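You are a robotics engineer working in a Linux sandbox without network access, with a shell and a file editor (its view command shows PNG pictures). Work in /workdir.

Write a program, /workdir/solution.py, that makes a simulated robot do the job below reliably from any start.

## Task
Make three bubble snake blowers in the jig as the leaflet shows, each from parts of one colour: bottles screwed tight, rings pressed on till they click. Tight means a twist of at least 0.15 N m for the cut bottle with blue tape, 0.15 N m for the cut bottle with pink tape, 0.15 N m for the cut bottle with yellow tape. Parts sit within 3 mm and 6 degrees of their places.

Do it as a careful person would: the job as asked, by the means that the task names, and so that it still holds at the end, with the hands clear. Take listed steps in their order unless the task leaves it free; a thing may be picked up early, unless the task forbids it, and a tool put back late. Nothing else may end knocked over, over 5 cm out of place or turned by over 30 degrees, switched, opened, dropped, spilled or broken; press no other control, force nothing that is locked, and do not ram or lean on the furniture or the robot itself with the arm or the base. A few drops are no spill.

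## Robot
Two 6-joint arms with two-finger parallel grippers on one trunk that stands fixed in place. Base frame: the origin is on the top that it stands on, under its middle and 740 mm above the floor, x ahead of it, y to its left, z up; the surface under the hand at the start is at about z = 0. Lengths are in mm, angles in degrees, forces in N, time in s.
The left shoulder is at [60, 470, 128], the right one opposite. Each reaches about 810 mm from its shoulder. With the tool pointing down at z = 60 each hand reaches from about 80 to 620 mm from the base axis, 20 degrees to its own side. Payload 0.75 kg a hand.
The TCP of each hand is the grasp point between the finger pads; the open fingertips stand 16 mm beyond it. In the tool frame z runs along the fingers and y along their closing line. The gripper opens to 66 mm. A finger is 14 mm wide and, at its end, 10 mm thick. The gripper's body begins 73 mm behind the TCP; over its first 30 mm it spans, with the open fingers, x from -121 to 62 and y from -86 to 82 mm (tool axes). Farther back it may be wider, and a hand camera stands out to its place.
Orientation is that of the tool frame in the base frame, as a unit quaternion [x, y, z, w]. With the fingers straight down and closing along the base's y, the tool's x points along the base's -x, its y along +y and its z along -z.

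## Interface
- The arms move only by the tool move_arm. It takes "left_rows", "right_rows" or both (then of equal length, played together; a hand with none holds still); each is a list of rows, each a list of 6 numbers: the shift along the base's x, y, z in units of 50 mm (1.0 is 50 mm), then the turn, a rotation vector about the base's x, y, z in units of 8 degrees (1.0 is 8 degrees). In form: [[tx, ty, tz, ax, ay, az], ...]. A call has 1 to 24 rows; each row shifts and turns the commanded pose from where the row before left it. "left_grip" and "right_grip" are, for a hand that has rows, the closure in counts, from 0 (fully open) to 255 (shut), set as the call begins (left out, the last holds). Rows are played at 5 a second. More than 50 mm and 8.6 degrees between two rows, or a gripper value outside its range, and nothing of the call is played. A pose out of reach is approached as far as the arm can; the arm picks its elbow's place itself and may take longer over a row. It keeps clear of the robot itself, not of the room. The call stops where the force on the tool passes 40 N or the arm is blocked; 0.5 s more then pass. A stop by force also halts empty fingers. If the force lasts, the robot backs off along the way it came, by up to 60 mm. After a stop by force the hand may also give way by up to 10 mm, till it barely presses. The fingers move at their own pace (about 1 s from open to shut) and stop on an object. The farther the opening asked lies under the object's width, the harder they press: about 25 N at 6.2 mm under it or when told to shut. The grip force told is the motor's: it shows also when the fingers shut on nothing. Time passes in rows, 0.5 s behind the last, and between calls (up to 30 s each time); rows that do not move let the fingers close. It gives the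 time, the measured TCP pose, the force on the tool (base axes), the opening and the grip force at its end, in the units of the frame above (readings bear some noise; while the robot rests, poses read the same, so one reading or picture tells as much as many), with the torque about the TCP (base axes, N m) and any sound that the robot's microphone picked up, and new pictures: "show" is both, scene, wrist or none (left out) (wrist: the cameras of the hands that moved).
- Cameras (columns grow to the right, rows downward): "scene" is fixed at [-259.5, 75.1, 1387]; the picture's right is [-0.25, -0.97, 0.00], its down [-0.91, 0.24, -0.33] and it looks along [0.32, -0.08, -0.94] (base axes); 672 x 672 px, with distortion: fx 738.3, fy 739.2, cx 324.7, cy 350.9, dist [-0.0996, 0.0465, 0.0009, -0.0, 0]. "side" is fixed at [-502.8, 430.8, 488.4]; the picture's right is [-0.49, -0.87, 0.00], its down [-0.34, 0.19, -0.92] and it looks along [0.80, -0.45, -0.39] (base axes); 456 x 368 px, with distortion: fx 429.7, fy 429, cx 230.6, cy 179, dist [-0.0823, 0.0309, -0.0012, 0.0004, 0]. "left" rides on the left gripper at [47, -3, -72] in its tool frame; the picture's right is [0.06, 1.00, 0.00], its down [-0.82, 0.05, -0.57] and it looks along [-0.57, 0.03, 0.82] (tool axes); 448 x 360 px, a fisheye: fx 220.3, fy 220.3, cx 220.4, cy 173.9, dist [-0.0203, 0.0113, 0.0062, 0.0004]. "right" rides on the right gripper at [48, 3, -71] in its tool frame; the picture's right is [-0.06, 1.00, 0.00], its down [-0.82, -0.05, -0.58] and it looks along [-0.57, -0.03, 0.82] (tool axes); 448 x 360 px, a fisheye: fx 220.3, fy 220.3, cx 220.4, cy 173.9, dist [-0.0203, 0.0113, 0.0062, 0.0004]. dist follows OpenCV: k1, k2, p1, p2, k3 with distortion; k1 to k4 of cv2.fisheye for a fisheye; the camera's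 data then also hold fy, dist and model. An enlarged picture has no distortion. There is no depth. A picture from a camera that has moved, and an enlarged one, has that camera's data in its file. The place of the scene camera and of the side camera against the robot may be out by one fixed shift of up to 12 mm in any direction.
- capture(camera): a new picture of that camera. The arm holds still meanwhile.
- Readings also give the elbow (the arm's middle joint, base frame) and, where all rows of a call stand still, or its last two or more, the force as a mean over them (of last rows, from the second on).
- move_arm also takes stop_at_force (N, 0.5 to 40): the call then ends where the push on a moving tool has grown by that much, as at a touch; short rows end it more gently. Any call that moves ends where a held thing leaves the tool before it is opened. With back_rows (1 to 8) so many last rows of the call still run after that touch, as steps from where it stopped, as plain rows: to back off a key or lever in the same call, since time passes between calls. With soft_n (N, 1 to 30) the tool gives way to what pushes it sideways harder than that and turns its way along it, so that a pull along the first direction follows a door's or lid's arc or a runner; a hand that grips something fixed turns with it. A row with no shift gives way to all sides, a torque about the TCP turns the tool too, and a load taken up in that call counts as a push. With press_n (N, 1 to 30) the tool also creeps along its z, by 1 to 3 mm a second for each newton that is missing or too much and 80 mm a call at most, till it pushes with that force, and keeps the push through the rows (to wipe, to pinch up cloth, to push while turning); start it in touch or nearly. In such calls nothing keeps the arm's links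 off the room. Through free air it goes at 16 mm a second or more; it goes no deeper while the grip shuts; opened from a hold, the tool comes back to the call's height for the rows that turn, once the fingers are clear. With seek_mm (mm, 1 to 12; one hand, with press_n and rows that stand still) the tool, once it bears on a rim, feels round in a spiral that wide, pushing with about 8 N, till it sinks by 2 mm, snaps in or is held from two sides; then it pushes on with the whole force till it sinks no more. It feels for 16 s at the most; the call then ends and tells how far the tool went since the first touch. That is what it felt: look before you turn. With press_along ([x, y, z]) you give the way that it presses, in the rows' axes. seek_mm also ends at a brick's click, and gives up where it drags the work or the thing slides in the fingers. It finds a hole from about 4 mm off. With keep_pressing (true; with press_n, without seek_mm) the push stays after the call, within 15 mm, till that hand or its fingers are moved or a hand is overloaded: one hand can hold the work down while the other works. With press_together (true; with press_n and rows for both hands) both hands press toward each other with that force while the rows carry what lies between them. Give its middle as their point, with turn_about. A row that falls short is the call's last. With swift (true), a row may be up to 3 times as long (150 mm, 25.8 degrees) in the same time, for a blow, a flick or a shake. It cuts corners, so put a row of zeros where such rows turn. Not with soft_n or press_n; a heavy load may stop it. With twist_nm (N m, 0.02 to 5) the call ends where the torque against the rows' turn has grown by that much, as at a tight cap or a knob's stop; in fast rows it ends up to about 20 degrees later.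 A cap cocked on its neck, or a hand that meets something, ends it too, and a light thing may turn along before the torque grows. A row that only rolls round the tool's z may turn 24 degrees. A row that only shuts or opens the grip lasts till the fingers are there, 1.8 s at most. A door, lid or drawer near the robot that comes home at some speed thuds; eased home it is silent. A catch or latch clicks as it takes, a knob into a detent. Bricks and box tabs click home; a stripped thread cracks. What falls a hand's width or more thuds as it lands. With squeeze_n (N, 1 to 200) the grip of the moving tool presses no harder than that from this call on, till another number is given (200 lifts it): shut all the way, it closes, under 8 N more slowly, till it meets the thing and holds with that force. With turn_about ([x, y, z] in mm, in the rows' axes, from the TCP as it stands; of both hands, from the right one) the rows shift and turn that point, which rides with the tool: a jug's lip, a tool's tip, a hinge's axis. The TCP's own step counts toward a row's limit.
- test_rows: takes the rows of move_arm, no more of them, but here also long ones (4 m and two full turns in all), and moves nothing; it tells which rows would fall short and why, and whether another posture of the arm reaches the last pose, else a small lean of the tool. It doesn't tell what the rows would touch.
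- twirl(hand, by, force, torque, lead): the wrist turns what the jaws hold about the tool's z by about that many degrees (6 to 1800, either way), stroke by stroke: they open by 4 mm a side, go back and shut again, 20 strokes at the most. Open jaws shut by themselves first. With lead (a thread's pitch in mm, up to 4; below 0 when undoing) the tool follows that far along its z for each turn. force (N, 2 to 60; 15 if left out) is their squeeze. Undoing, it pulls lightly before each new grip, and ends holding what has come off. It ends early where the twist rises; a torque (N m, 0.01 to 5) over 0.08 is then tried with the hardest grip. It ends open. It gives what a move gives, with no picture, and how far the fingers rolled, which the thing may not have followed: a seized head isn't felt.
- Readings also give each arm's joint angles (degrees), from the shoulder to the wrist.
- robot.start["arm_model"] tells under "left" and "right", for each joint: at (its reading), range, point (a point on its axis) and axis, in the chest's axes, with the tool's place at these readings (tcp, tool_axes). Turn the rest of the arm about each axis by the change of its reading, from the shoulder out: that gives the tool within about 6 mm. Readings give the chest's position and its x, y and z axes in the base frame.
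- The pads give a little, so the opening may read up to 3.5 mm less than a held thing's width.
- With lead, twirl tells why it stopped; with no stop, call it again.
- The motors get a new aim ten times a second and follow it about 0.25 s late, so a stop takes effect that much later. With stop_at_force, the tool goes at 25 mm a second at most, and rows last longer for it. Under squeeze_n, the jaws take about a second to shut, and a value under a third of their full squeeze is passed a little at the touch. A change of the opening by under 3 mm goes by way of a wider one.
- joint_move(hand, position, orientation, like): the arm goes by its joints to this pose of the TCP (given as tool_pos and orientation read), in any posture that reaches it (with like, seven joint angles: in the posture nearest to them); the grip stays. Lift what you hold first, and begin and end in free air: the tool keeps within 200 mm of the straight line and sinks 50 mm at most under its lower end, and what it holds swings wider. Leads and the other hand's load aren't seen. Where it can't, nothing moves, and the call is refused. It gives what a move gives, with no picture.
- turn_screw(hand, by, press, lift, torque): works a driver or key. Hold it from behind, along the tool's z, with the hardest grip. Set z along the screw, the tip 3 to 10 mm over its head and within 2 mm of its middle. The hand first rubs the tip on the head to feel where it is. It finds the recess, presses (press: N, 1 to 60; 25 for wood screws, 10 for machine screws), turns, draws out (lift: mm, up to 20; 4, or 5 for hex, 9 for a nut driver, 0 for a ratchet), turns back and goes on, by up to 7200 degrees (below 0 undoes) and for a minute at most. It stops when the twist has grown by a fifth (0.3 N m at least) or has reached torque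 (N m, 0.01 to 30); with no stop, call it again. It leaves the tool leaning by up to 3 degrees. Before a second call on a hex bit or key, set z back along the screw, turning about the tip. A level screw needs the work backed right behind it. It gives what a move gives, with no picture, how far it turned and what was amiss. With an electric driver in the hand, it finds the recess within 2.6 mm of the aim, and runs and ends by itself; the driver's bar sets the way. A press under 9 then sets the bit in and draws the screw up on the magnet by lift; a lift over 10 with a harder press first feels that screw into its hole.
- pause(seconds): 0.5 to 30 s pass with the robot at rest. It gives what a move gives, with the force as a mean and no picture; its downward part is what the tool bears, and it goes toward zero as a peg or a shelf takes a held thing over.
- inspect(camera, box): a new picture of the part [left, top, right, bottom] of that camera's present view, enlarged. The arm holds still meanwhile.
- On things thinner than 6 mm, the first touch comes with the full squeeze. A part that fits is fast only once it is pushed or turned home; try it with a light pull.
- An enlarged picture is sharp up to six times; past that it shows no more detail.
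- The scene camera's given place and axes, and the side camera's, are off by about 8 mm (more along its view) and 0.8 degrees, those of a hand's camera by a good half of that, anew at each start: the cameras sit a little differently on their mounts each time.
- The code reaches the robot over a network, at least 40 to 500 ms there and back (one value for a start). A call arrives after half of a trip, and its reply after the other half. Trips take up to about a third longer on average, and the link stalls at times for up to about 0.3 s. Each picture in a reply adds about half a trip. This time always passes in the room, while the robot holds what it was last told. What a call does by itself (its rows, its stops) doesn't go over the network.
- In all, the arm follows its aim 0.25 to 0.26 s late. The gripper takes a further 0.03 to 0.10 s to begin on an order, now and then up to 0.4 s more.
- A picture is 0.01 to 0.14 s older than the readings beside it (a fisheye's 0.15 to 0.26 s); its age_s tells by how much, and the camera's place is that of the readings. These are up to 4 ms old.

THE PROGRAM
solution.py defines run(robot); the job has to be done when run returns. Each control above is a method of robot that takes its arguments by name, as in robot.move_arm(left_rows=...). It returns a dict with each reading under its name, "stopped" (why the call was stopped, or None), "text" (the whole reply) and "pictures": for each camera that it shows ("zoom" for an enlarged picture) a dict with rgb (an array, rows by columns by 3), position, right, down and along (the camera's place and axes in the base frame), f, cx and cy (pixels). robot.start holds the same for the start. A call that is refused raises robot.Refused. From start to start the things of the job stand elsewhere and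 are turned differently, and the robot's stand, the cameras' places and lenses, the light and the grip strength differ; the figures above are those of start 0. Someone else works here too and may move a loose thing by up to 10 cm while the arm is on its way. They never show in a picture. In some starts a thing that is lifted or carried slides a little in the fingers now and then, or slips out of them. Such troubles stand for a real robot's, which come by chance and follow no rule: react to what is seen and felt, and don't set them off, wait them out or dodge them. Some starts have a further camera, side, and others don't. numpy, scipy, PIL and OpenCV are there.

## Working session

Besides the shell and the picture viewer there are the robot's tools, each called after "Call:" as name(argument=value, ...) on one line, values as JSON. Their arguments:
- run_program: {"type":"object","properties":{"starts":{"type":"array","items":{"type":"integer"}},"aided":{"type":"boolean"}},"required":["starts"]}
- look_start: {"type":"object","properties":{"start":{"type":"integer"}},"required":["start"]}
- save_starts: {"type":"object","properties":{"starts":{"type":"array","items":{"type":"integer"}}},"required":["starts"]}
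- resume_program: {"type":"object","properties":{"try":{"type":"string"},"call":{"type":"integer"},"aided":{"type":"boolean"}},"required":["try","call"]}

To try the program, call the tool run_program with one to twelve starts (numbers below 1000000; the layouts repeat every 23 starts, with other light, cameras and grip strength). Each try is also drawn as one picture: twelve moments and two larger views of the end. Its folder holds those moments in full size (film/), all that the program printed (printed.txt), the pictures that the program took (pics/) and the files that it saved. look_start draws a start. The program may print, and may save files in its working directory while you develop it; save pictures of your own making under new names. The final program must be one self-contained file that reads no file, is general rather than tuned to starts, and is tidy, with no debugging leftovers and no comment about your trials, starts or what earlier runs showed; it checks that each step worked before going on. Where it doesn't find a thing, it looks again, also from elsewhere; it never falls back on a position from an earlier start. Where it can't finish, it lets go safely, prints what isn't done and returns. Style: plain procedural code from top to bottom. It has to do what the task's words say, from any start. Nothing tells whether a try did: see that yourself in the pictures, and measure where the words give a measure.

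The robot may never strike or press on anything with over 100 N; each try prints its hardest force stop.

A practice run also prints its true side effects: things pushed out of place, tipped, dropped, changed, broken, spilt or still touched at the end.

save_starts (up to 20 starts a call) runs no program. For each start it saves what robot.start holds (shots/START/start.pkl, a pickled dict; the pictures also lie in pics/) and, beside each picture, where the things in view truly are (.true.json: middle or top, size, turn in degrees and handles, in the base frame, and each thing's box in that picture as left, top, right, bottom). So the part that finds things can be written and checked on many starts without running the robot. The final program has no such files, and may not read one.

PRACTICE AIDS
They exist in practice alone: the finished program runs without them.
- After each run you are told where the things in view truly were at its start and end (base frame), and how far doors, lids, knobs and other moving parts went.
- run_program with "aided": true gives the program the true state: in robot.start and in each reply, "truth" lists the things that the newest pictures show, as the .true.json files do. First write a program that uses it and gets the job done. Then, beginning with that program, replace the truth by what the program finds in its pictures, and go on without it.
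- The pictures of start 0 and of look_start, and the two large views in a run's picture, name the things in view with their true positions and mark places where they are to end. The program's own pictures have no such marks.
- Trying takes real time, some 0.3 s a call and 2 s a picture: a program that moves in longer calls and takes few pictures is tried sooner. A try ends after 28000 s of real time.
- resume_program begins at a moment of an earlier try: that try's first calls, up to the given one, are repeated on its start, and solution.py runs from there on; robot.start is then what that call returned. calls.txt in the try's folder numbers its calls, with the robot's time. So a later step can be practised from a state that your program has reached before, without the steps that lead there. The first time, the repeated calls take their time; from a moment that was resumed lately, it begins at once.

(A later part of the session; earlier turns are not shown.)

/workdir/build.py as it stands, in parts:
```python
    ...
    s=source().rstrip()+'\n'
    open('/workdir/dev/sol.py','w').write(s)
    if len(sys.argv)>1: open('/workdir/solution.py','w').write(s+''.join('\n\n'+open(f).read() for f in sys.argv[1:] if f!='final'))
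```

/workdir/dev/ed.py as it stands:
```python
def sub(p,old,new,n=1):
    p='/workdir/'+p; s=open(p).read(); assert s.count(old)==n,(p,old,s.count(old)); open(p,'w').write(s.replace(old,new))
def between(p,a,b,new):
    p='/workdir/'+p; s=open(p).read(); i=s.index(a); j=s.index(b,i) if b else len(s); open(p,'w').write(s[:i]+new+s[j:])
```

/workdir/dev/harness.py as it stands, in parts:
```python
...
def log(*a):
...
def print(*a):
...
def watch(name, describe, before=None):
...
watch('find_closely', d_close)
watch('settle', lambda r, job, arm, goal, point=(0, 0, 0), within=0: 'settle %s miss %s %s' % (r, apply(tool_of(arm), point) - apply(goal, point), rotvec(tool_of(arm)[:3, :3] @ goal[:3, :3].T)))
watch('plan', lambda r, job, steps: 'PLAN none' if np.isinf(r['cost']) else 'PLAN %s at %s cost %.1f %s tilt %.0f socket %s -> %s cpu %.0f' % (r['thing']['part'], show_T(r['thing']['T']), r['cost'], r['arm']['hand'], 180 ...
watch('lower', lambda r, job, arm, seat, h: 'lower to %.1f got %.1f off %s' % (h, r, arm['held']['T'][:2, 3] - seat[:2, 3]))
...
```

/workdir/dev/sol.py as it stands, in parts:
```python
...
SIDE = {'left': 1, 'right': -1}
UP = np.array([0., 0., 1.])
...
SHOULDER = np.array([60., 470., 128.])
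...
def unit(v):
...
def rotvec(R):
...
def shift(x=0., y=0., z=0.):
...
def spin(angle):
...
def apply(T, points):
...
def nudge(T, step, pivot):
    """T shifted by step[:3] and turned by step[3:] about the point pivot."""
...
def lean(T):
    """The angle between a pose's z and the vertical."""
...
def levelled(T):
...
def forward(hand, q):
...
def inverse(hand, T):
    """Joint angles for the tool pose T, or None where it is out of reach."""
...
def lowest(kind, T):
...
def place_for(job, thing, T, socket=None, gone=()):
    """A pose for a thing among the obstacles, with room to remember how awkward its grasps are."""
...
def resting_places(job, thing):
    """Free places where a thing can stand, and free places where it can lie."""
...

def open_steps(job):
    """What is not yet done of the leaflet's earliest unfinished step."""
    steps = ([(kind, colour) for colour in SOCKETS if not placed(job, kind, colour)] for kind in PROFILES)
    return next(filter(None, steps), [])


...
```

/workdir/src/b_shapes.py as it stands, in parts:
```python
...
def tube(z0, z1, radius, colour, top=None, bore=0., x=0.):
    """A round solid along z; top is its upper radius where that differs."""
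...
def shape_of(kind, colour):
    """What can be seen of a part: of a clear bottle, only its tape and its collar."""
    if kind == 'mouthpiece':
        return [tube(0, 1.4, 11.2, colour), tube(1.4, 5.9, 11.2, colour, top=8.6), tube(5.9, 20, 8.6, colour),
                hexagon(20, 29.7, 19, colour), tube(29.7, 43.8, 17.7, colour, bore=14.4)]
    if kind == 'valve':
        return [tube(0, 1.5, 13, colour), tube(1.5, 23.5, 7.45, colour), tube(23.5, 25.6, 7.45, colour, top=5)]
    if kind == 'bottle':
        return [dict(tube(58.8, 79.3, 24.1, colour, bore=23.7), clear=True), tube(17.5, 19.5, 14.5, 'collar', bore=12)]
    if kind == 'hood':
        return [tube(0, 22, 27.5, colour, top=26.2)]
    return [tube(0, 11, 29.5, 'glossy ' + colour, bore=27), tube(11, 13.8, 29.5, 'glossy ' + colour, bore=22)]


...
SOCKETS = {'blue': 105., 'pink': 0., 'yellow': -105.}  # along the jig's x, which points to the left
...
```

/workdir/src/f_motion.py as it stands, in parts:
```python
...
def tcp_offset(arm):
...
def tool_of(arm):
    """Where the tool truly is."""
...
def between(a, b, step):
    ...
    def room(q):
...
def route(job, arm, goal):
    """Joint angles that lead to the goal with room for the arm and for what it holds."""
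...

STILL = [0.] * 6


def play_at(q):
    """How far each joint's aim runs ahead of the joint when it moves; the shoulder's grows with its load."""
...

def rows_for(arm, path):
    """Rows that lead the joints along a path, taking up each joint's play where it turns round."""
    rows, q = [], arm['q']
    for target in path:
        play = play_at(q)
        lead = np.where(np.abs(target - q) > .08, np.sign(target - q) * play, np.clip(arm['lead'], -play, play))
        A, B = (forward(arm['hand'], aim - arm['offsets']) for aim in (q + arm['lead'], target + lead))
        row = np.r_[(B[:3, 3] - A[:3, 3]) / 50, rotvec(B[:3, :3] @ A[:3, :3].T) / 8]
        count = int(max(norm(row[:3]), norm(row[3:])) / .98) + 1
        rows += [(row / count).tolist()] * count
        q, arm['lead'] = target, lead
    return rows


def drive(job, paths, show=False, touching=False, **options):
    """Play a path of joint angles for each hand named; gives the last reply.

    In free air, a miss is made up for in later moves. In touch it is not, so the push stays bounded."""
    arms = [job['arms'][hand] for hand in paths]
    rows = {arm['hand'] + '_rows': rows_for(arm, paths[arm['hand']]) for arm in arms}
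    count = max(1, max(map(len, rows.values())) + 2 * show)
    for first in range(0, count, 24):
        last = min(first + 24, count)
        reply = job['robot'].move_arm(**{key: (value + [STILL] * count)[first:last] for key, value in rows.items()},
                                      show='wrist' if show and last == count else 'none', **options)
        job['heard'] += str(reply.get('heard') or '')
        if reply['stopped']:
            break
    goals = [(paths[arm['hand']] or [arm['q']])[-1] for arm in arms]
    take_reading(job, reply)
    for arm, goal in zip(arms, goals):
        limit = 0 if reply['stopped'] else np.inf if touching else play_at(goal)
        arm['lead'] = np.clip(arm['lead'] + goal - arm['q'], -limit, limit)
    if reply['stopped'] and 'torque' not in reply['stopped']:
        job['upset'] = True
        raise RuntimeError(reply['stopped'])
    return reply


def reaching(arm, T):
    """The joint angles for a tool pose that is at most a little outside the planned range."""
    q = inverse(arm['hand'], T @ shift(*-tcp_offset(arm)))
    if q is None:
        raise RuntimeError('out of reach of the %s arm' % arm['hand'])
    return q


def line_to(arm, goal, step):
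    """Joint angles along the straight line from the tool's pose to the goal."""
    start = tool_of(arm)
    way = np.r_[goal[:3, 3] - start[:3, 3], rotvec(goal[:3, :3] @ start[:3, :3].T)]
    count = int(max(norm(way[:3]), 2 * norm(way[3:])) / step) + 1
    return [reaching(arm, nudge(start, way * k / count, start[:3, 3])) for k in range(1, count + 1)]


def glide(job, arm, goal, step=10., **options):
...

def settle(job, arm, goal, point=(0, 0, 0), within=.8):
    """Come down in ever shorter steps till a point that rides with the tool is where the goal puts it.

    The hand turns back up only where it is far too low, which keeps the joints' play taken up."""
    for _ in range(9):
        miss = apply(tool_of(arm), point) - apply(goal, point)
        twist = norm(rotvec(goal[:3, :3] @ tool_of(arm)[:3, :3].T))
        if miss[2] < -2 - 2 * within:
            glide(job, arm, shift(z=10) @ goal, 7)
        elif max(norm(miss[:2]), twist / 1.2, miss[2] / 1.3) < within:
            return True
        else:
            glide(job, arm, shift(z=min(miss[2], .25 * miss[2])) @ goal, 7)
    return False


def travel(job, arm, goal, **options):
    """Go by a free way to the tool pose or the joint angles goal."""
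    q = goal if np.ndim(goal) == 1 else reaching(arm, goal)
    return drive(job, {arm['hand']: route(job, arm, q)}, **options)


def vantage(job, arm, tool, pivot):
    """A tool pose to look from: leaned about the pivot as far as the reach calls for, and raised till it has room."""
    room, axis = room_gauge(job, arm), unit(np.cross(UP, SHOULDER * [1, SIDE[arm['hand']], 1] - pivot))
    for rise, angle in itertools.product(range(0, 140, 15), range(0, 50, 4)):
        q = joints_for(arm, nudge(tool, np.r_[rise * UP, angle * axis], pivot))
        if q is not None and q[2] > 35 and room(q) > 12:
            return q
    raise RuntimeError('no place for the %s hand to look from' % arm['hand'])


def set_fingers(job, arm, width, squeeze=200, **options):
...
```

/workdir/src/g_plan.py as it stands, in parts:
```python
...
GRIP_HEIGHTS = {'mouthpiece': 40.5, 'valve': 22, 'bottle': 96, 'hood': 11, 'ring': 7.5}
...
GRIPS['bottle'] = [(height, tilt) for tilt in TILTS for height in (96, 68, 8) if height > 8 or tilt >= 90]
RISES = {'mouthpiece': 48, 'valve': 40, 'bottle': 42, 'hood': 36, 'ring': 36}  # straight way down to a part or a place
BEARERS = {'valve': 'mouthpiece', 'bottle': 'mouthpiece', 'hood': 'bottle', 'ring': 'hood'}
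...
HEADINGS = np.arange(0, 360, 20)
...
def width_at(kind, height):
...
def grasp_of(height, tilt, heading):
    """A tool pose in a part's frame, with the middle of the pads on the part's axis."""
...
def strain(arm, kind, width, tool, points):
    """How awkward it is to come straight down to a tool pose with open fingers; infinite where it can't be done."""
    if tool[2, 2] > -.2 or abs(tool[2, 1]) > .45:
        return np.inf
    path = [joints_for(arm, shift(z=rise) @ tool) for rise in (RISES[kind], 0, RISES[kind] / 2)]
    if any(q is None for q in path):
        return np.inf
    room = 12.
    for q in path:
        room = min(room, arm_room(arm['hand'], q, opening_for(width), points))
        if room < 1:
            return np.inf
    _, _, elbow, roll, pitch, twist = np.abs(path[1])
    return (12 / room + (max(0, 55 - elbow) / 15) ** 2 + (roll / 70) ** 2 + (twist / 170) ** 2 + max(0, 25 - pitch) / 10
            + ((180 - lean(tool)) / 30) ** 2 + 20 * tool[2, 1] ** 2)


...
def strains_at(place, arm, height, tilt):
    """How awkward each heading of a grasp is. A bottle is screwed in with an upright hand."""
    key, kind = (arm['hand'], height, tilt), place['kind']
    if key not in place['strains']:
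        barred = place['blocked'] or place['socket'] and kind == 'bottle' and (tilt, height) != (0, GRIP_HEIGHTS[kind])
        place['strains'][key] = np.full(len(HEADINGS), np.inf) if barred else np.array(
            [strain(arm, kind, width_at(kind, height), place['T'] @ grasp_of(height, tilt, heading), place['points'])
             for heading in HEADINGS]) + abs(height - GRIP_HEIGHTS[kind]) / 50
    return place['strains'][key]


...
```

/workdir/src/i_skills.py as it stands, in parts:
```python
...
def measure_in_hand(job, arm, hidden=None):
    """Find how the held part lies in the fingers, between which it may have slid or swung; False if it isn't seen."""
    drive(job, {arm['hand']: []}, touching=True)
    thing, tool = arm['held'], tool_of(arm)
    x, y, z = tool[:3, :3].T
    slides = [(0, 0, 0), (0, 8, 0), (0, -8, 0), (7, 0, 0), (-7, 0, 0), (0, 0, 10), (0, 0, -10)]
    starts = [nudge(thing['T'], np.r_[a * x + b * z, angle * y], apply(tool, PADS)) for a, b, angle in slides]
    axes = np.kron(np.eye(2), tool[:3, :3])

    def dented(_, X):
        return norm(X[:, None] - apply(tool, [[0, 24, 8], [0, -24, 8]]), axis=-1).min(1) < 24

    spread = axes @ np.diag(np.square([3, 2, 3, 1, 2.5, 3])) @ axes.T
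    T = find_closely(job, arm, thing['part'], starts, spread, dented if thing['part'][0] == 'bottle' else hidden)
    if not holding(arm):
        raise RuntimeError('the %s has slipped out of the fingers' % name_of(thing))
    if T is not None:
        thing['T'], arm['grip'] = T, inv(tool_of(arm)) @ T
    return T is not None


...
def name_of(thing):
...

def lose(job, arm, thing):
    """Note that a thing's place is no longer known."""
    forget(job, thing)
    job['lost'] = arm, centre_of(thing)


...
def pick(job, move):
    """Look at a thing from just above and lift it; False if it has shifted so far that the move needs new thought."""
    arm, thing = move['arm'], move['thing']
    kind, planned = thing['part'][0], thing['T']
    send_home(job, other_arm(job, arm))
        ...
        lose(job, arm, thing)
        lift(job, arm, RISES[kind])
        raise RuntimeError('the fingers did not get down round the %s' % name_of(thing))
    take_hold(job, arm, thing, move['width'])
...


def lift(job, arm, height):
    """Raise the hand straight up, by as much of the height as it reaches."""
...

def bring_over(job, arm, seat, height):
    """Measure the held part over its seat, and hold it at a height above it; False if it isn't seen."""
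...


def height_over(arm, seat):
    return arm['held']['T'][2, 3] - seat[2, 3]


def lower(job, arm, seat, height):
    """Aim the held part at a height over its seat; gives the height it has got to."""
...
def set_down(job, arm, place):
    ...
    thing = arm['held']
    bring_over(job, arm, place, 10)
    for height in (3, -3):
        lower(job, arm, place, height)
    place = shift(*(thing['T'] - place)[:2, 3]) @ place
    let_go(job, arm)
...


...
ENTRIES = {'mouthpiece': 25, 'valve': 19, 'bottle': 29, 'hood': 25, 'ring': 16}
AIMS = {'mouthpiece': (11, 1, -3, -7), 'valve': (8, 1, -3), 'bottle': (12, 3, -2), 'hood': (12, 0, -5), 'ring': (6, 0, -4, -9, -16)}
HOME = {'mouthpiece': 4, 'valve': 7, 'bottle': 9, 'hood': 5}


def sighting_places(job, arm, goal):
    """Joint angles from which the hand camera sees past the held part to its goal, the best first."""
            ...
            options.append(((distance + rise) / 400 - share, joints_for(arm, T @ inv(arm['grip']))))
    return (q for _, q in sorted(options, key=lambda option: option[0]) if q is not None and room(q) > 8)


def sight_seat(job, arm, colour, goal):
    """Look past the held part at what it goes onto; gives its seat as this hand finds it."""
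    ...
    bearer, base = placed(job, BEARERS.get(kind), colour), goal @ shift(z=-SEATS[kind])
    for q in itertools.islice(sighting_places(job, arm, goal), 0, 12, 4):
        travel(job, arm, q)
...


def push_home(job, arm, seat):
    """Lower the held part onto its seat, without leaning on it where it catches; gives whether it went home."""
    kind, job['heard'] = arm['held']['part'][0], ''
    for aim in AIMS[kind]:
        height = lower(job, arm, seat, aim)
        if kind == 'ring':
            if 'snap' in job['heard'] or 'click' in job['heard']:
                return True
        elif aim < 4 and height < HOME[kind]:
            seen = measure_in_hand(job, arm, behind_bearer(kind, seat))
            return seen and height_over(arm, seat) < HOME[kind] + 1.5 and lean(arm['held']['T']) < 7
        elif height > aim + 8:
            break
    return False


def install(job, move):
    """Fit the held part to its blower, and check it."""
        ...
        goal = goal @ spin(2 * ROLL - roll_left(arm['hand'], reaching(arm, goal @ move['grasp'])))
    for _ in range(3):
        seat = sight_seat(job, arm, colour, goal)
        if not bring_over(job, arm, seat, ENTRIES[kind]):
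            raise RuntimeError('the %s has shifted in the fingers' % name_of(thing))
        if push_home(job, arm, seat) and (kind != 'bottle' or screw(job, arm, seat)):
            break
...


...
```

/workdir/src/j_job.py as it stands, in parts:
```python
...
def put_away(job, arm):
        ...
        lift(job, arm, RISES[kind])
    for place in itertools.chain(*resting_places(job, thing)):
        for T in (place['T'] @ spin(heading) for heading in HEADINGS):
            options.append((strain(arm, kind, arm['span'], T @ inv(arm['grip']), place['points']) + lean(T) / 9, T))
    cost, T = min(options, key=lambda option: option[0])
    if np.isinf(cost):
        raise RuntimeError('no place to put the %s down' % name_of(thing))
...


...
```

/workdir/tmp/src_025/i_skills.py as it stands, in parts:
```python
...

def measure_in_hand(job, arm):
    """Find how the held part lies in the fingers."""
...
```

```bash
cd /workdir && ls runs | tail -12 && cat > /tmp/fz.py <<'E'
import re,glob,collections,numpy as np
D=collections.defaultdict(list)
for f in glob.glob('/workdir/runs/02[56]*/log.txt'):
    for l in open(f):
        m=re.match(r'#\d+ \d+s (\S+) .*?\| \[([^\]]*)\] F\[([^\]]*)\]',l)
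        if m:
            p=np.array(m[2].split(),float); F=np.array(m[3].split(),float)
            D[m[1]].append((p[2],F[2]))
for k,v in sorted(D.items(),key=lambda x:-len(x[1]))[:22]:
    v=np.array(v); print('%-34s n%4d'%(k,len(v)),np.percentile(v[:,1],[1,10,50,90,99,100]),'>9:',(v[:,1]>9).sum(),'>12:',(v[:,1]>12).sum(), 'z of >9',np.sort(v[v[:,1]>9,0])[[0,-1]] if (v[:,1]>9).any() else '')
E
python3 /tmp/fz.py; cat dev/t4.py | head -50; cat dev/ins.py
```

```text
025_start0
025_start10
025_start2
025_start3
025_start5
025_start8
026_start12
026_start14
026_start16
026_start17
026_start18
026_start22
settle<bring_over                  n1079 [-6.  -3.   1.   3.2  5.  15. ] >9: 4 >12: 1 z of >9 [ 75.8 180.6]
settle<pick                        n 907 [-5.  0.  3.  4. 12. 38.] >9: 11 >12: 9 z of >9 [14.6 17.5]
zoom<find_closely                  n 462 [-6.   -5.    0.    4.   11.39 15.  ] >9: 10 >12: 4 z of >9 [ 60.9 160.4]
lower<push_home                    n 319 [ 0.    2.    4.   16.   27.28 34.  ] >9: 93 >12: 54 z of >9 [ 58.4 178. ]
set_fingers<pick                   n 282 [-5.  -4.  -0.5  3.   7.   8. ] >9: 0 >12: 0 z of >9 
travel<sight_seat                  n 254 [-7.  -5.  -2.   2.7  4.   5. ] >9: 0 >12: 0 z of >9 
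travel<bring_over                  n 254 [-5. -3.  0.  3.  4.  4.] >9: 0 >12: 0 z of >9 
travel<pick                        n 215 [-3. -2.  0.  3.  4.  4.] >9: 0 >12: 0 z of >9 
turn<screw                         n 186 [-0.45  2.    7.   10.   12.3  14.  ] >9: 26 >12: 2 z of >9 [137.2 156. ]
set_fingers<let_go                 n 157 [-2.  -0.4  2.   3.  10.  12. ] >9: 3 >12: 0 z of >9 [58.2 75.7]
tour<survey                        n 148 [-6. -5.  1.  3.  4.  4.] >9: 0 >12: 0 z of >9 
let_go<install                     n 131 [-5.7 -5.   3.   9.  11.7 12. ] >9: 12 >12: 0 z of >9 [ 60.2 174.6]
tour<search                        n 131 [-5. -5. -1.  3.  4.  4.] >9: 0 >12: 0 z of >9 
set_fingers<take_hold              n 130 [-1.    0.    2.    5.    7.71  8.  ] >9: 0 >12: 0 z of >9 
measure_in_hand<bring_over         n 122 [-4.79 -2.    0.    3.    4.    5.  ] >9: 0 >12: 0 z of >9 
lower<set_down                     n 112 [ 0.  2.  4. 10. 17. 20.] >9: 15 >12: 6 z of >9 [ 16.  110.8]
lift<pick                          n  96 [-6. -6. -5. -4. -3. -3.] >9: 0 >12: 0 z of >9 
let_go<set_down                    n  94 [-6.   -5.    2.    8.   11.14 13.  ] >9: 5 >12: 1 z of >9 [ 16.  110.8]
turn<wind_back                     n  88 [-5. -2.  1.  3.  4.  4.] >9: 0 >12: 0 z of >9 
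turn<tighten                       n  88 [ 0.87  3.    6.5  11.   14.   14.  ] >9: 19 >12: 3 z of >9 [139.1 152.8]
pick<assemble                      n  84 [-7.   -6.   -5.   -4.   -3.83 -3.  ] >9: 0 >12: 0 z of >9 
lift<let_go                        n  84 [-6.   -5.7  -4.   -4.   -2.66 -1.  ] >9: 0 >12: 0 z of >9 
from data import *
def job_for(n):
    if not isinstance(n,int): job=job_ck(n)
    else: job=job_of(n)
    if os.path.exists(f'/workdir/tmp/leaf{n}.pkl'): job['leaflet']=pickle.load(open(f'/workdir/tmp/leaf{n}.pkl','rb')); job['furniture']=furniture_skin(job)
    for t in truth(layout_of(n)):
        if t['part'][0]!='peg' and t['part'] in missing(job) and t['part'][0]!='valve':
            job['things'].append(dict(part=t['part'],socket=None,T=shift(*t['centre'][:2],t['foot_top_z'][0]))); print('added',t['part'],t['tilt'])
    return job
if __name__=='__main__':
  for n in sys.argv[1:]:
    n=int(n) if n.isdigit() else n
    job=job_for(n); out=[]; t0=time.time()
    for k in range(30):
        steps=open_steps(job,SOCKETS)
        if not steps: break
        m=plan(job,steps)
        if np.isinf(m['cost']): out.append('FAIL %s'%[(t['part'],t['T'][:3,3],round(lean(t['T']))) for t in job['things'] if t['part'][0]==steps[0][0] and not t['socket']]); break
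        t=m['thing']; tool=t['T']@m['grasp']
        out.append('%s%s%s:%.0f%s'%(t['part'][0][0],t['part'][1][0],m['arm']['hand'][0].upper(),m['cost'],('(l%.0f)'%lean(t['T']) if lean(t['T'])>10 else '') if m['socket'] else '(rest l%.0f>%.0f t%.0f/%.0f)'%(lean(t['T']),lean(m['goal']),180-lean(tool),180-lean(m['goal']@m['grasp']))))
        t.update(T=m['goal'],socket=m['socket'])
    print(n,'%.0fs'%(time.time()-t0),' '.join(out),flush=True)
import sys,re,glob
# one line per insertion attempt: aims->heights (Fz), offsets, outcome
for f in sorted(glob.glob('/workdir/runs/%s/log.txt'%sys.argv[1])):
    cur=None; out=[]; F=None; plan=''
    def flush(end):
        global cur
        if cur and (len(sys.argv)<3 or any(k in plan for k in sys.argv[2].split(','))): print(f.split('/')[-2][4:].replace('start',''),plan,' '.join(cur),end)
        cur=None
    for l in open(f):
        m=re.search(r"PLAN \('(\w+)', '(\w+)'\).* (left|right) tilt (\S+)",l)
        if m: flush('?'); plan='%s-%s %s t%s'%(m[1],m[2][0],m[3][0].upper(),m[4])
        m=re.search(r'#(\d+) .*lower<push_home.*F\[ *(\S+) +(\S+) +(\S+)\]',l)
        if m: F=m[4]+('*' if 'snap' in l else ''); cur=cur or ['#'+m[1]]
        m=re.search(r'lower to (\S+) got (\S+) off \[ *(\S+) +(\S+) *\]',l)
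        if m and cur: cur.append('%.0f>%s(%s|%.1f)'%(float(m[1]),m[2],F,(float(m[3])**2+float(m[4])**2)**.5))
        m=re.search(r'measure_in_hand \S+ (\w+) .*-> \[ *\S+ +\S+ +(\S+) *\] lean \[ *(\S+) +(\S+) *\].*tilt (\d+)',l)
        if m and cur: cur.append('[%s l%.0f/%s]'%(m[1],(float(m[3])**2+float(m[4])**2)**.5,m[5]))
        if 'lift<install' in l and cur: flush('RETRY')
        if 'let_go<install' in l or 'turn<screw' in l: flush('ok')
```

```bash
cd /workdir && cat > /tmp/e1.py <<'E'
import sys; sys.path.insert(0,'/workdir/dev')
from ed import *
F='src/f_motion.py'
sub(F,'''def rows_for(arm, path):''','''def push_of(arm):
    """How hard the tool bears on what is under it; friction alone shows as up to FRICTION."""
    return arm['reply'][arm['hand'] + '_contact_force'][2]


def rows_for(arm, path):''')
sub(F,'STILL = [0.] * 6\n','STILL = [0.] * 6\nFRICTION = 8\n')
sub(F,"np.inf if touching else play_at(goal)","np.inf if touching or push_of(arm) > FRICTION else play_at(goal)")
between(F,'def reaching(arm, T):','def line_to','''def reaching(arm, T):
    """The joint angles for a tool pose; where that would stretch the arm, the tool leans a little."""
    axis = unit(np.cross(UP, SHOULDER * [1, SIDE[arm['hand']], 1] - T[:3, 3]))
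    for angle in range(12):
        q = inverse(arm['hand'], nudge(T, np.r_[0, 0, 0, angle * axis], T[:3, 3]) @ shift(*-tcp_offset(arm)))
        if q is not None and q[2] > 18:
            return q
    raise RuntimeError('out of reach of the %s arm' % arm['hand'])


''')
between(F,'def settle(job','def vantage','''def settle(job, arm, goal, point=(0, 0, 0), within=.8):
    """Come down in ever shorter steps till a point that rides with the tool is where the goal puts it.

    The hand turns back up only where it is far too low, which keeps the joints' play taken up.
    Where it meets something on the way, it stays just above that."""
    for _ in range(9):
        miss = apply(tool_of(arm), point) - apply(goal, point)
        twist = norm(rotvec(goal[:3, :3] @ tool_of(arm)[:3, :3].T))
        if push_of(arm) > FRICTION:
            goal = shift(z=max(0, miss[2] + 1.5)) @ goal
            glide(job, arm, goal, 7)
        elif miss[2] < -2 - 2 * within:
            glide(job, arm, shift(z=10) @ goal, 7)
        elif max(norm(miss[:2]), twist / 1.2, miss[2] / 1.3) < within:
            return
        else:
            glide(job, arm, shift(z=min(miss[2], .25 * miss[2])) @ goal, 7)


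def travel(job, arm, goal, **options):
    """Go by a free way to the tool pose or the joint angles goal.

    The arm sags on a long way, so it goes with its shoulder raised and comes down at the end."""
    q = goal if np.ndim(goal) == 1 else reaching(arm, goal)
    path = route(job, arm, q)
    if len(path) > 3:
        drive(job, {arm['hand']: [point - [0, min(2, .7 * k), 0, 0, 0, 0] for k, point in enumerate(path, 1)]})
        path = list(between(arm['q'], q, 12))
    return drive(job, {arm['hand']: path}, **options)


''')
G='src/g_plan.py'
sub(G,'''    _, _, elbow, roll, pitch, twist = np.abs(path[1])
    return (12 / room + (max(0, 55 - elbow) / 15) ** 2''','''    elbow, (roll, pitch, twist) = min(q[2] for q in path), np.abs(path[1][3:])
    return (12 / room + (max(0, 60 - elbow) / 12) ** 2''')
sub(G,'''RISES = {''','''TELLING_TILTS = {'mouthpiece': 30, 'valve': 0}  # below these, the camera looks too nearly along the part to see it lean
RISES = {''')
sub(G,'''        place['strains'][key] = np.full(len(HEADINGS), np.inf) if barred else np.array(
            [strain(arm, kind, width_at(kind, height), place['T'] @ grasp_of(height, tilt, heading), place['points'])
             for heading in HEADINGS]) + abs(height - GRIP_HEIGHTS[kind]) / 50
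''','''        unsure = max(0, TELLING_TILTS.get(kind, tilt) - tilt) / 7 if place['socket'] else 0
        place['strains'][key] = np.full(len(HEADINGS), np.inf) if barred else np.array(
            [strain(arm, kind, width_at(kind, height), place['T'] @ grasp_of(height, tilt, heading), place['points'])
             for heading in HEADINGS]) + abs(height - GRIP_HEIGHTS[kind]) / 50 + unsure
''')
B='src/b_shapes.py'
sub(B,'[tube(0, 1.5, 13, colour), tube(1.5, 23.5, 7.45, colour), tube(23.5, 25.6, 7.45, colour, top=5)]','[tube(0, 1.5, 12.87, colour), tube(1.5, 23.3, 7.38, colour), tube(23.3, 25.3, 7.38, colour, top=5)]')
I='src/i_skills.py'
sub(I,"slides = [(0, 0, 0), (0, 8, 0), (0, -8, 0), (7, 0, 0), (-7, 0, 0), (0, 0, 10), (0, 0, -10)]",
"slides = [(0, 0, 0), (0, 8, 0), (0, -8, 0), (7, 0, 0), (-7, 0, 0)] + [(0, 0, angle) for angle in (9, -9, 17, -17, 26, -26)]")
sub(I,'''        lose(job, arm, thing)
        lift(job, arm, RISES[kind])
        raise RuntimeError('the fingers did not get down''','''        lift(job, arm, RISES[kind])
        raise RuntimeError('the fingers did not get down''')
sub(I,"HOME = {'mouthpiece': 4, 'valve': 7, 'bottle': 9, 'hood': 5}\n","""HOME = {'mouthpiece': 4, 'valve': 7, 'bottle': 9, 'hood': 5, 'ring': 3}
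OFFSETS = [(0, 0), (1.3, 0), (-1.3, 0), (0, 1.3), (0, -1.3)]  # of the aim in one attempt after another
""")
sub(I,"if q is not None and room(q) > 8)","if q is not None and q[2] > 35 and room(q) > 8)")
sub(I,'''def sight_seat(job, arm, colour, goal):''','''def sight_seat(job, arm, colour, goal, attempt):''')
sub(I,"itertools.islice(sighting_places(job, arm, goal), 0, 12, 4)","itertools.islice(sighting_places(job, arm, goal), attempt, attempt + 15, 5)")
between(I,'def push_home','def install','''def push_home(job, arm, seat):
    """Lower the held part onto its seat, without leaning on it where it catches; gives whether it went home."""
    kind, job['heard'] = arm['held']['part'][0], ''
    for aim in AIMS[kind]:
        height = lower(job, arm, seat, aim)
        clicked = 'snap' in job['heard'] or 'click' in job['heard']
        if clicked if kind == 'ring' else aim < 4 and height < HOME[kind]:
            return True
        if height > max(HOME[kind] + 2, aim + (2.5 if push_of(arm) > FRICTION else 8)):
            break
    return False


''')
sub(I,'''    for _ in range(3):
        seat = sight_seat(job, arm, colour, goal)
        if not bring_over(job, arm, seat, ENTRIES[kind]):
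            raise RuntimeError('the %s has shifted in the fingers' % name_of(thing))
        if push_home(job, arm, seat) and''','''    for attempt, offset in enumerate(OFFSETS):
        seat = sight_seat(job, arm, colour, goal, attempt)
        aim = shift(*levelled(tool_of(arm))[:2, :2] @ offset) @ seat
        if not bring_over(job, arm, aim, ENTRIES[kind]):
            raise RuntimeError('the %s has shifted in the fingers' % name_of(thing))
        if push_home(job, arm, aim) and''')
H='dev/harness.py'
sub(H,"watch('plan',","watch('travel', lambda r, job, arm, goal, **k: 'travel miss %s' % (tool_of(arm)[:3, 3] - (forward(arm['hand'], goal) @ shift(*tcp_offset(arm)) if np.ndim(goal) == 1 else goal)[:3, 3]))\nwatch('plan',")
sub(H,"'settle %s miss %s %s' % (r, apply","'settle miss %s %s' % (apply")
sub('dev/t4.py','open_steps(job,SOCKETS)','open_steps(job)')
E
python3 /tmp/e1.py && python3 build.py dev/harness.py && cat dev/data.py && grep -n "hidden" src/i_skills.py
```

```text
from x7 import *
import glob,os
PREP=[1,3,4,6,7,9,11,13,15,19,20,21]
def views_of(name):
    if isinstance(name,int): return pickle.load(open(f'/workdir/tmp/prep{name}.pkl','rb'))[2]
    f=sorted(glob.glob(f'/workdir/runs/{name}/find*.pkl'))[0]
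    return [unpack(v) for v in pickle.load(open(f,'rb'))[0]]
def layout_of(name): return name if isinstance(name,int) else int(name.split('start')[1])%23
SETS=PREP+[f'025_start{s}' for s in (0,2,3,5,8,10)]
def fits(pattern,kind=None,who=None):
    for f in sorted(glob.glob(f'/workdir/runs/{pattern}/fit*.pkl')):
        d=pickle.load(open(f,'rb'))
        if (kind is None or (d['part'] and d['part'][0]==kind)) and (who is None or d['who'] in who):
            d['view']=unpack(d['view']); d['name']=f.split('/')[-2][4:]+'/'+f[-8:-4]; yield d
def true_of(d,T=None):
    part=d['part']; mid=apply(d['T'] if T is None else T,[0,0,height_of(part[0])/2])
    c=[t for t in d['truth'] if part[0] in t['name'] and (part[1]=='orange' or part[1] in t['name'])]
    t=min(c,key=lambda t:norm(mid-t['centre'])); return mid-t['centre'],t['tilt']
43:def find_closely(job, arm, part, starts, spread, hidden=None):
52:        T, support = fit([view], shape + RIBS * ribbed, start, spread, 6, hidden)
61:def measure_in_hand(job, arm, hidden=None):
74:    T = find_closely(job, arm, thing['part'], starts, spread, dented if thing['part'][0] == 'bottle' else hidden)
```

```bash
cd /workdir && cat > /tmp/e2.py <<'E'
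import sys; sys.path.insert(0,'/workdir/dev')
from ed import *
I='src/i_skills.py'
sub(I,'def measure_in_hand(job, arm, hidden=None):','def measure_in_hand(job, arm):')
sub(I,"dented if thing['part'][0] == 'bottle' else hidden)","dented if thing['part'][0] == 'bottle' else None)")
between(I,'def bring_over','def height_over','''def bring_over(job, arm, seat):
    """Take the held part over its seat and measure it there; False if it isn't seen."""
    travel(job, arm, shift(z=RISES[arm['held']['part'][0]] - 2) @ seat @ inv(arm['grip']))
    return measure_in_hand(job, arm)


def hold_over(job, arm, seat, height):
    settle(job, arm, shift(z=height) @ seat @ inv(arm['grip']), arm['grip'][:3, 3])


''')
sub(I,'''    bring_over(job, arm, place, 10)
''','''    bring_over(job, arm, place)
    hold_over(job, arm, place, 10)
''')
sub(I,"place = shift(*(thing['T'] - place)[:2, 3]) @ place","place = shift(*(thing['T'] - place)[:2, 3], -lowest(thing['part'][0], place)) @ place")
sub(I,'''        if not bring_over(job, arm, aim, ENTRIES[kind]):
            raise RuntimeError('the %s has shifted in the fingers' % name_of(thing))
''','''        if not bring_over(job, arm, aim) or not grip_serves(job, move, aim):
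            raise RuntimeError('the %s has shifted in the fingers' % name_of(thing))
        hold_over(job, arm, aim, ENTRIES[kind])
''')
sub(I,'''def install(job, move):''','''def grip_serves(job, move, seat):
    """Whether the held part still lies about as it was picked up, or else the hand has room to make up for it."""
    arm, thing = move['arm'], move['thing']
    if norm(rotvec((arm['grip'] @ move['grasp'])[:3, :3])) < 8:
        return True
    points = place_for(job, thing, seat, move['socket'])['points']
    return strain(arm, thing['part'][0], arm['span'], seat @ inv(arm['grip']), points) < 30


def install(job, move):''')
J='src/j_job.py'
sub(J,'''    for place in itertools.chain(*resting_places(job, thing)):
        for T in (place['T'] @ spin(heading) for heading in HEADINGS):
            options.append((strain(arm, kind, arm['span'], T @ inv(arm['grip']), place['points']) + lean(T) / 9, T))
''','''    for place in itertools.chain(*resting_places(job, thing)):
        for rise, heading in itertools.product((0, 8), HEADINGS):
            T = shift(z=rise) @ place['T'] @ spin(heading)
            options.append((strain(arm, kind, arm['span'], T @ inv(arm['grip']), place['points']) + lean(T) / 9 + rise, T))
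''')
E
python3 /tmp/e2.py && python3 build.py dev/harness.py && cd dev && export OMP_NUM_THREADS=1 && (timeout 550 python3 t4.py 1 3 4 7 9 13 > /tmp/a.txt 2>&1 & timeout 550 python3 t4.py 15 19 20 21 6 11 > /tmp/b.txt 2>&1; wait; cat /tmp/a.txt /tmp/b.txt)
```

```text
added ('hood', 'blue') 0
1 67s mbR:5 mpL:6 myR:6 voL:2 voR:3 voL:5 bbR:13(rest l72>0 t43/30) bbL:5 bpL:6(rest l0>0 t0/0) bpR:2 byL:6(rest l0>0 t0/0) byR:2 hyR:2 hpR:3 hbR:4 ryR:3 rpR:3 rbR:4
3 64s mpL:6 mbL:7 myR:10 voL:2 voR:3 voL:3 bbL:12(rest l90>0 t30/60) bbL:2 bpL:7(rest l0>0 t15/15) bpR:2 byL:12(rest l90>0 t45/45) byR:2 hpR:2 hyR:2 hbR:5 ryR:3 rpR:3 rbR:6
4 46s mbL:6 mpR:6 myL:7 voL:2 voL:2 voL:5 bbL:2 bpL:6 byL:6(rest l0>0 t0/0) byR:2 hyR:2 hpR:3 hbL:5 ryR:3 rbL:3 rpR:4
7 51s myL:5 mpL:6 mbL:6 voL:2 voL:2 voL:4 bpL:6 bbR:6(rest l0>0 t0/0) bbL:2 byL:15(rest l91>0 t16/75) byR:2 hpL:3 hyR:3 hbR:6 ryR:3 rpR:4 rbR:8
9 61s mbL:6 mpR:6 myL:10(rest l0>0 t0/0) myR:6 voL:2 voR:2 byL:14(rest l90>90 t15/15) voL:8 bpR:3 bbR:11(rest l0>0 t30/30) bbL:5 byL:15(rest l90>0 t48/45) byR:2 hyR:2 hpR:3 hbR:3 ryR:3 rpR:3 rbR:8
13 69s mbL:6 mpL:6 myL:11(rest l0>0 t15/15) myR:6 voR:2 voL:3 voR:3 bbR:6 bpL:19(rest l89>90 t32/30) bpL:11(rest l90>0 t45/45) bpR:2 byL:6(rest l0>0 t0/0) byR:2 hyR:2 hpR:2 hbR:3 rpR:3 ryR:3 rbR:4
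added ('bottle', 'pink') 0
15 41s mbL:6 myL:6 bbL:10(rest l0>0 t0/0) mpL:6 voL:2 voL:2 voL:4 bbL:2 bpL:6 byL:15(rest l90>0 t48/45) byR:2 hyR:2 hpR:3 hbR:6 ryR:3 rpR:5 rbR:9
added ('bottle', 'pink') 0
19 48s mbL:6 mpL:6 myL:6 voL:2 voL:2 voL:3 bpL:2 bbL:11(rest l47>0 t2/45) bbL:2 byL:7(rest l0>0 t0/0) byR:3 hbL:2 hyR:2 hpR:4 ryR:3 rpR:6 rbL:7
20 49s mbL:6 mpL:6 myL:7 voL:2 voL:2 voL:5 bpL:6 bbL:13(rest l93>0 t33/60) bbL:2 byL:6(rest l0>0 t0/0) byR:2 hbL:2 hyR:2 hpR:3 ryR:3 rpR:3 rbR:9
added ('hood', 'pink') 0
21 60s mbL:6 myR:6 mpL:6 voL:2 voR:3 voR:3 bbL:15(rest l93>0 t48/45) bbL:5 bpL:6(rest l0>0 t0/0) bpR:2 byL:7(rest l0>0 t15/15) byR:2 hyR:2 hpR:3 hbR:3 ryR:3 rpR:3 rbR:6
6 44s mbR:5 bpR:10(rest l0>0 t0/0) mpL:6 myL:8 voL:2 voL:3 voR:5 bpR:2 bbL:7 byL:6(rest l0>0 t0/0) byR:2 hpR:2 hyR:2 hbR:6 ryR:3 rpR:3 rbR:5
added ('bottle', 'blue') 0
11 69s mbL:6 mpL:6 myL:10(rest l0>0 t0/0) myR:6 voL:2 voL:3 voR:3 bbL:8 bpR:10(rest l0>0 t15/15) bpR:6 byL:6(rest l0>0 t0/0) byR:2 hpR:3 hyR:3 hbL:6 ryR:2 rpR:3 rbR:8
```

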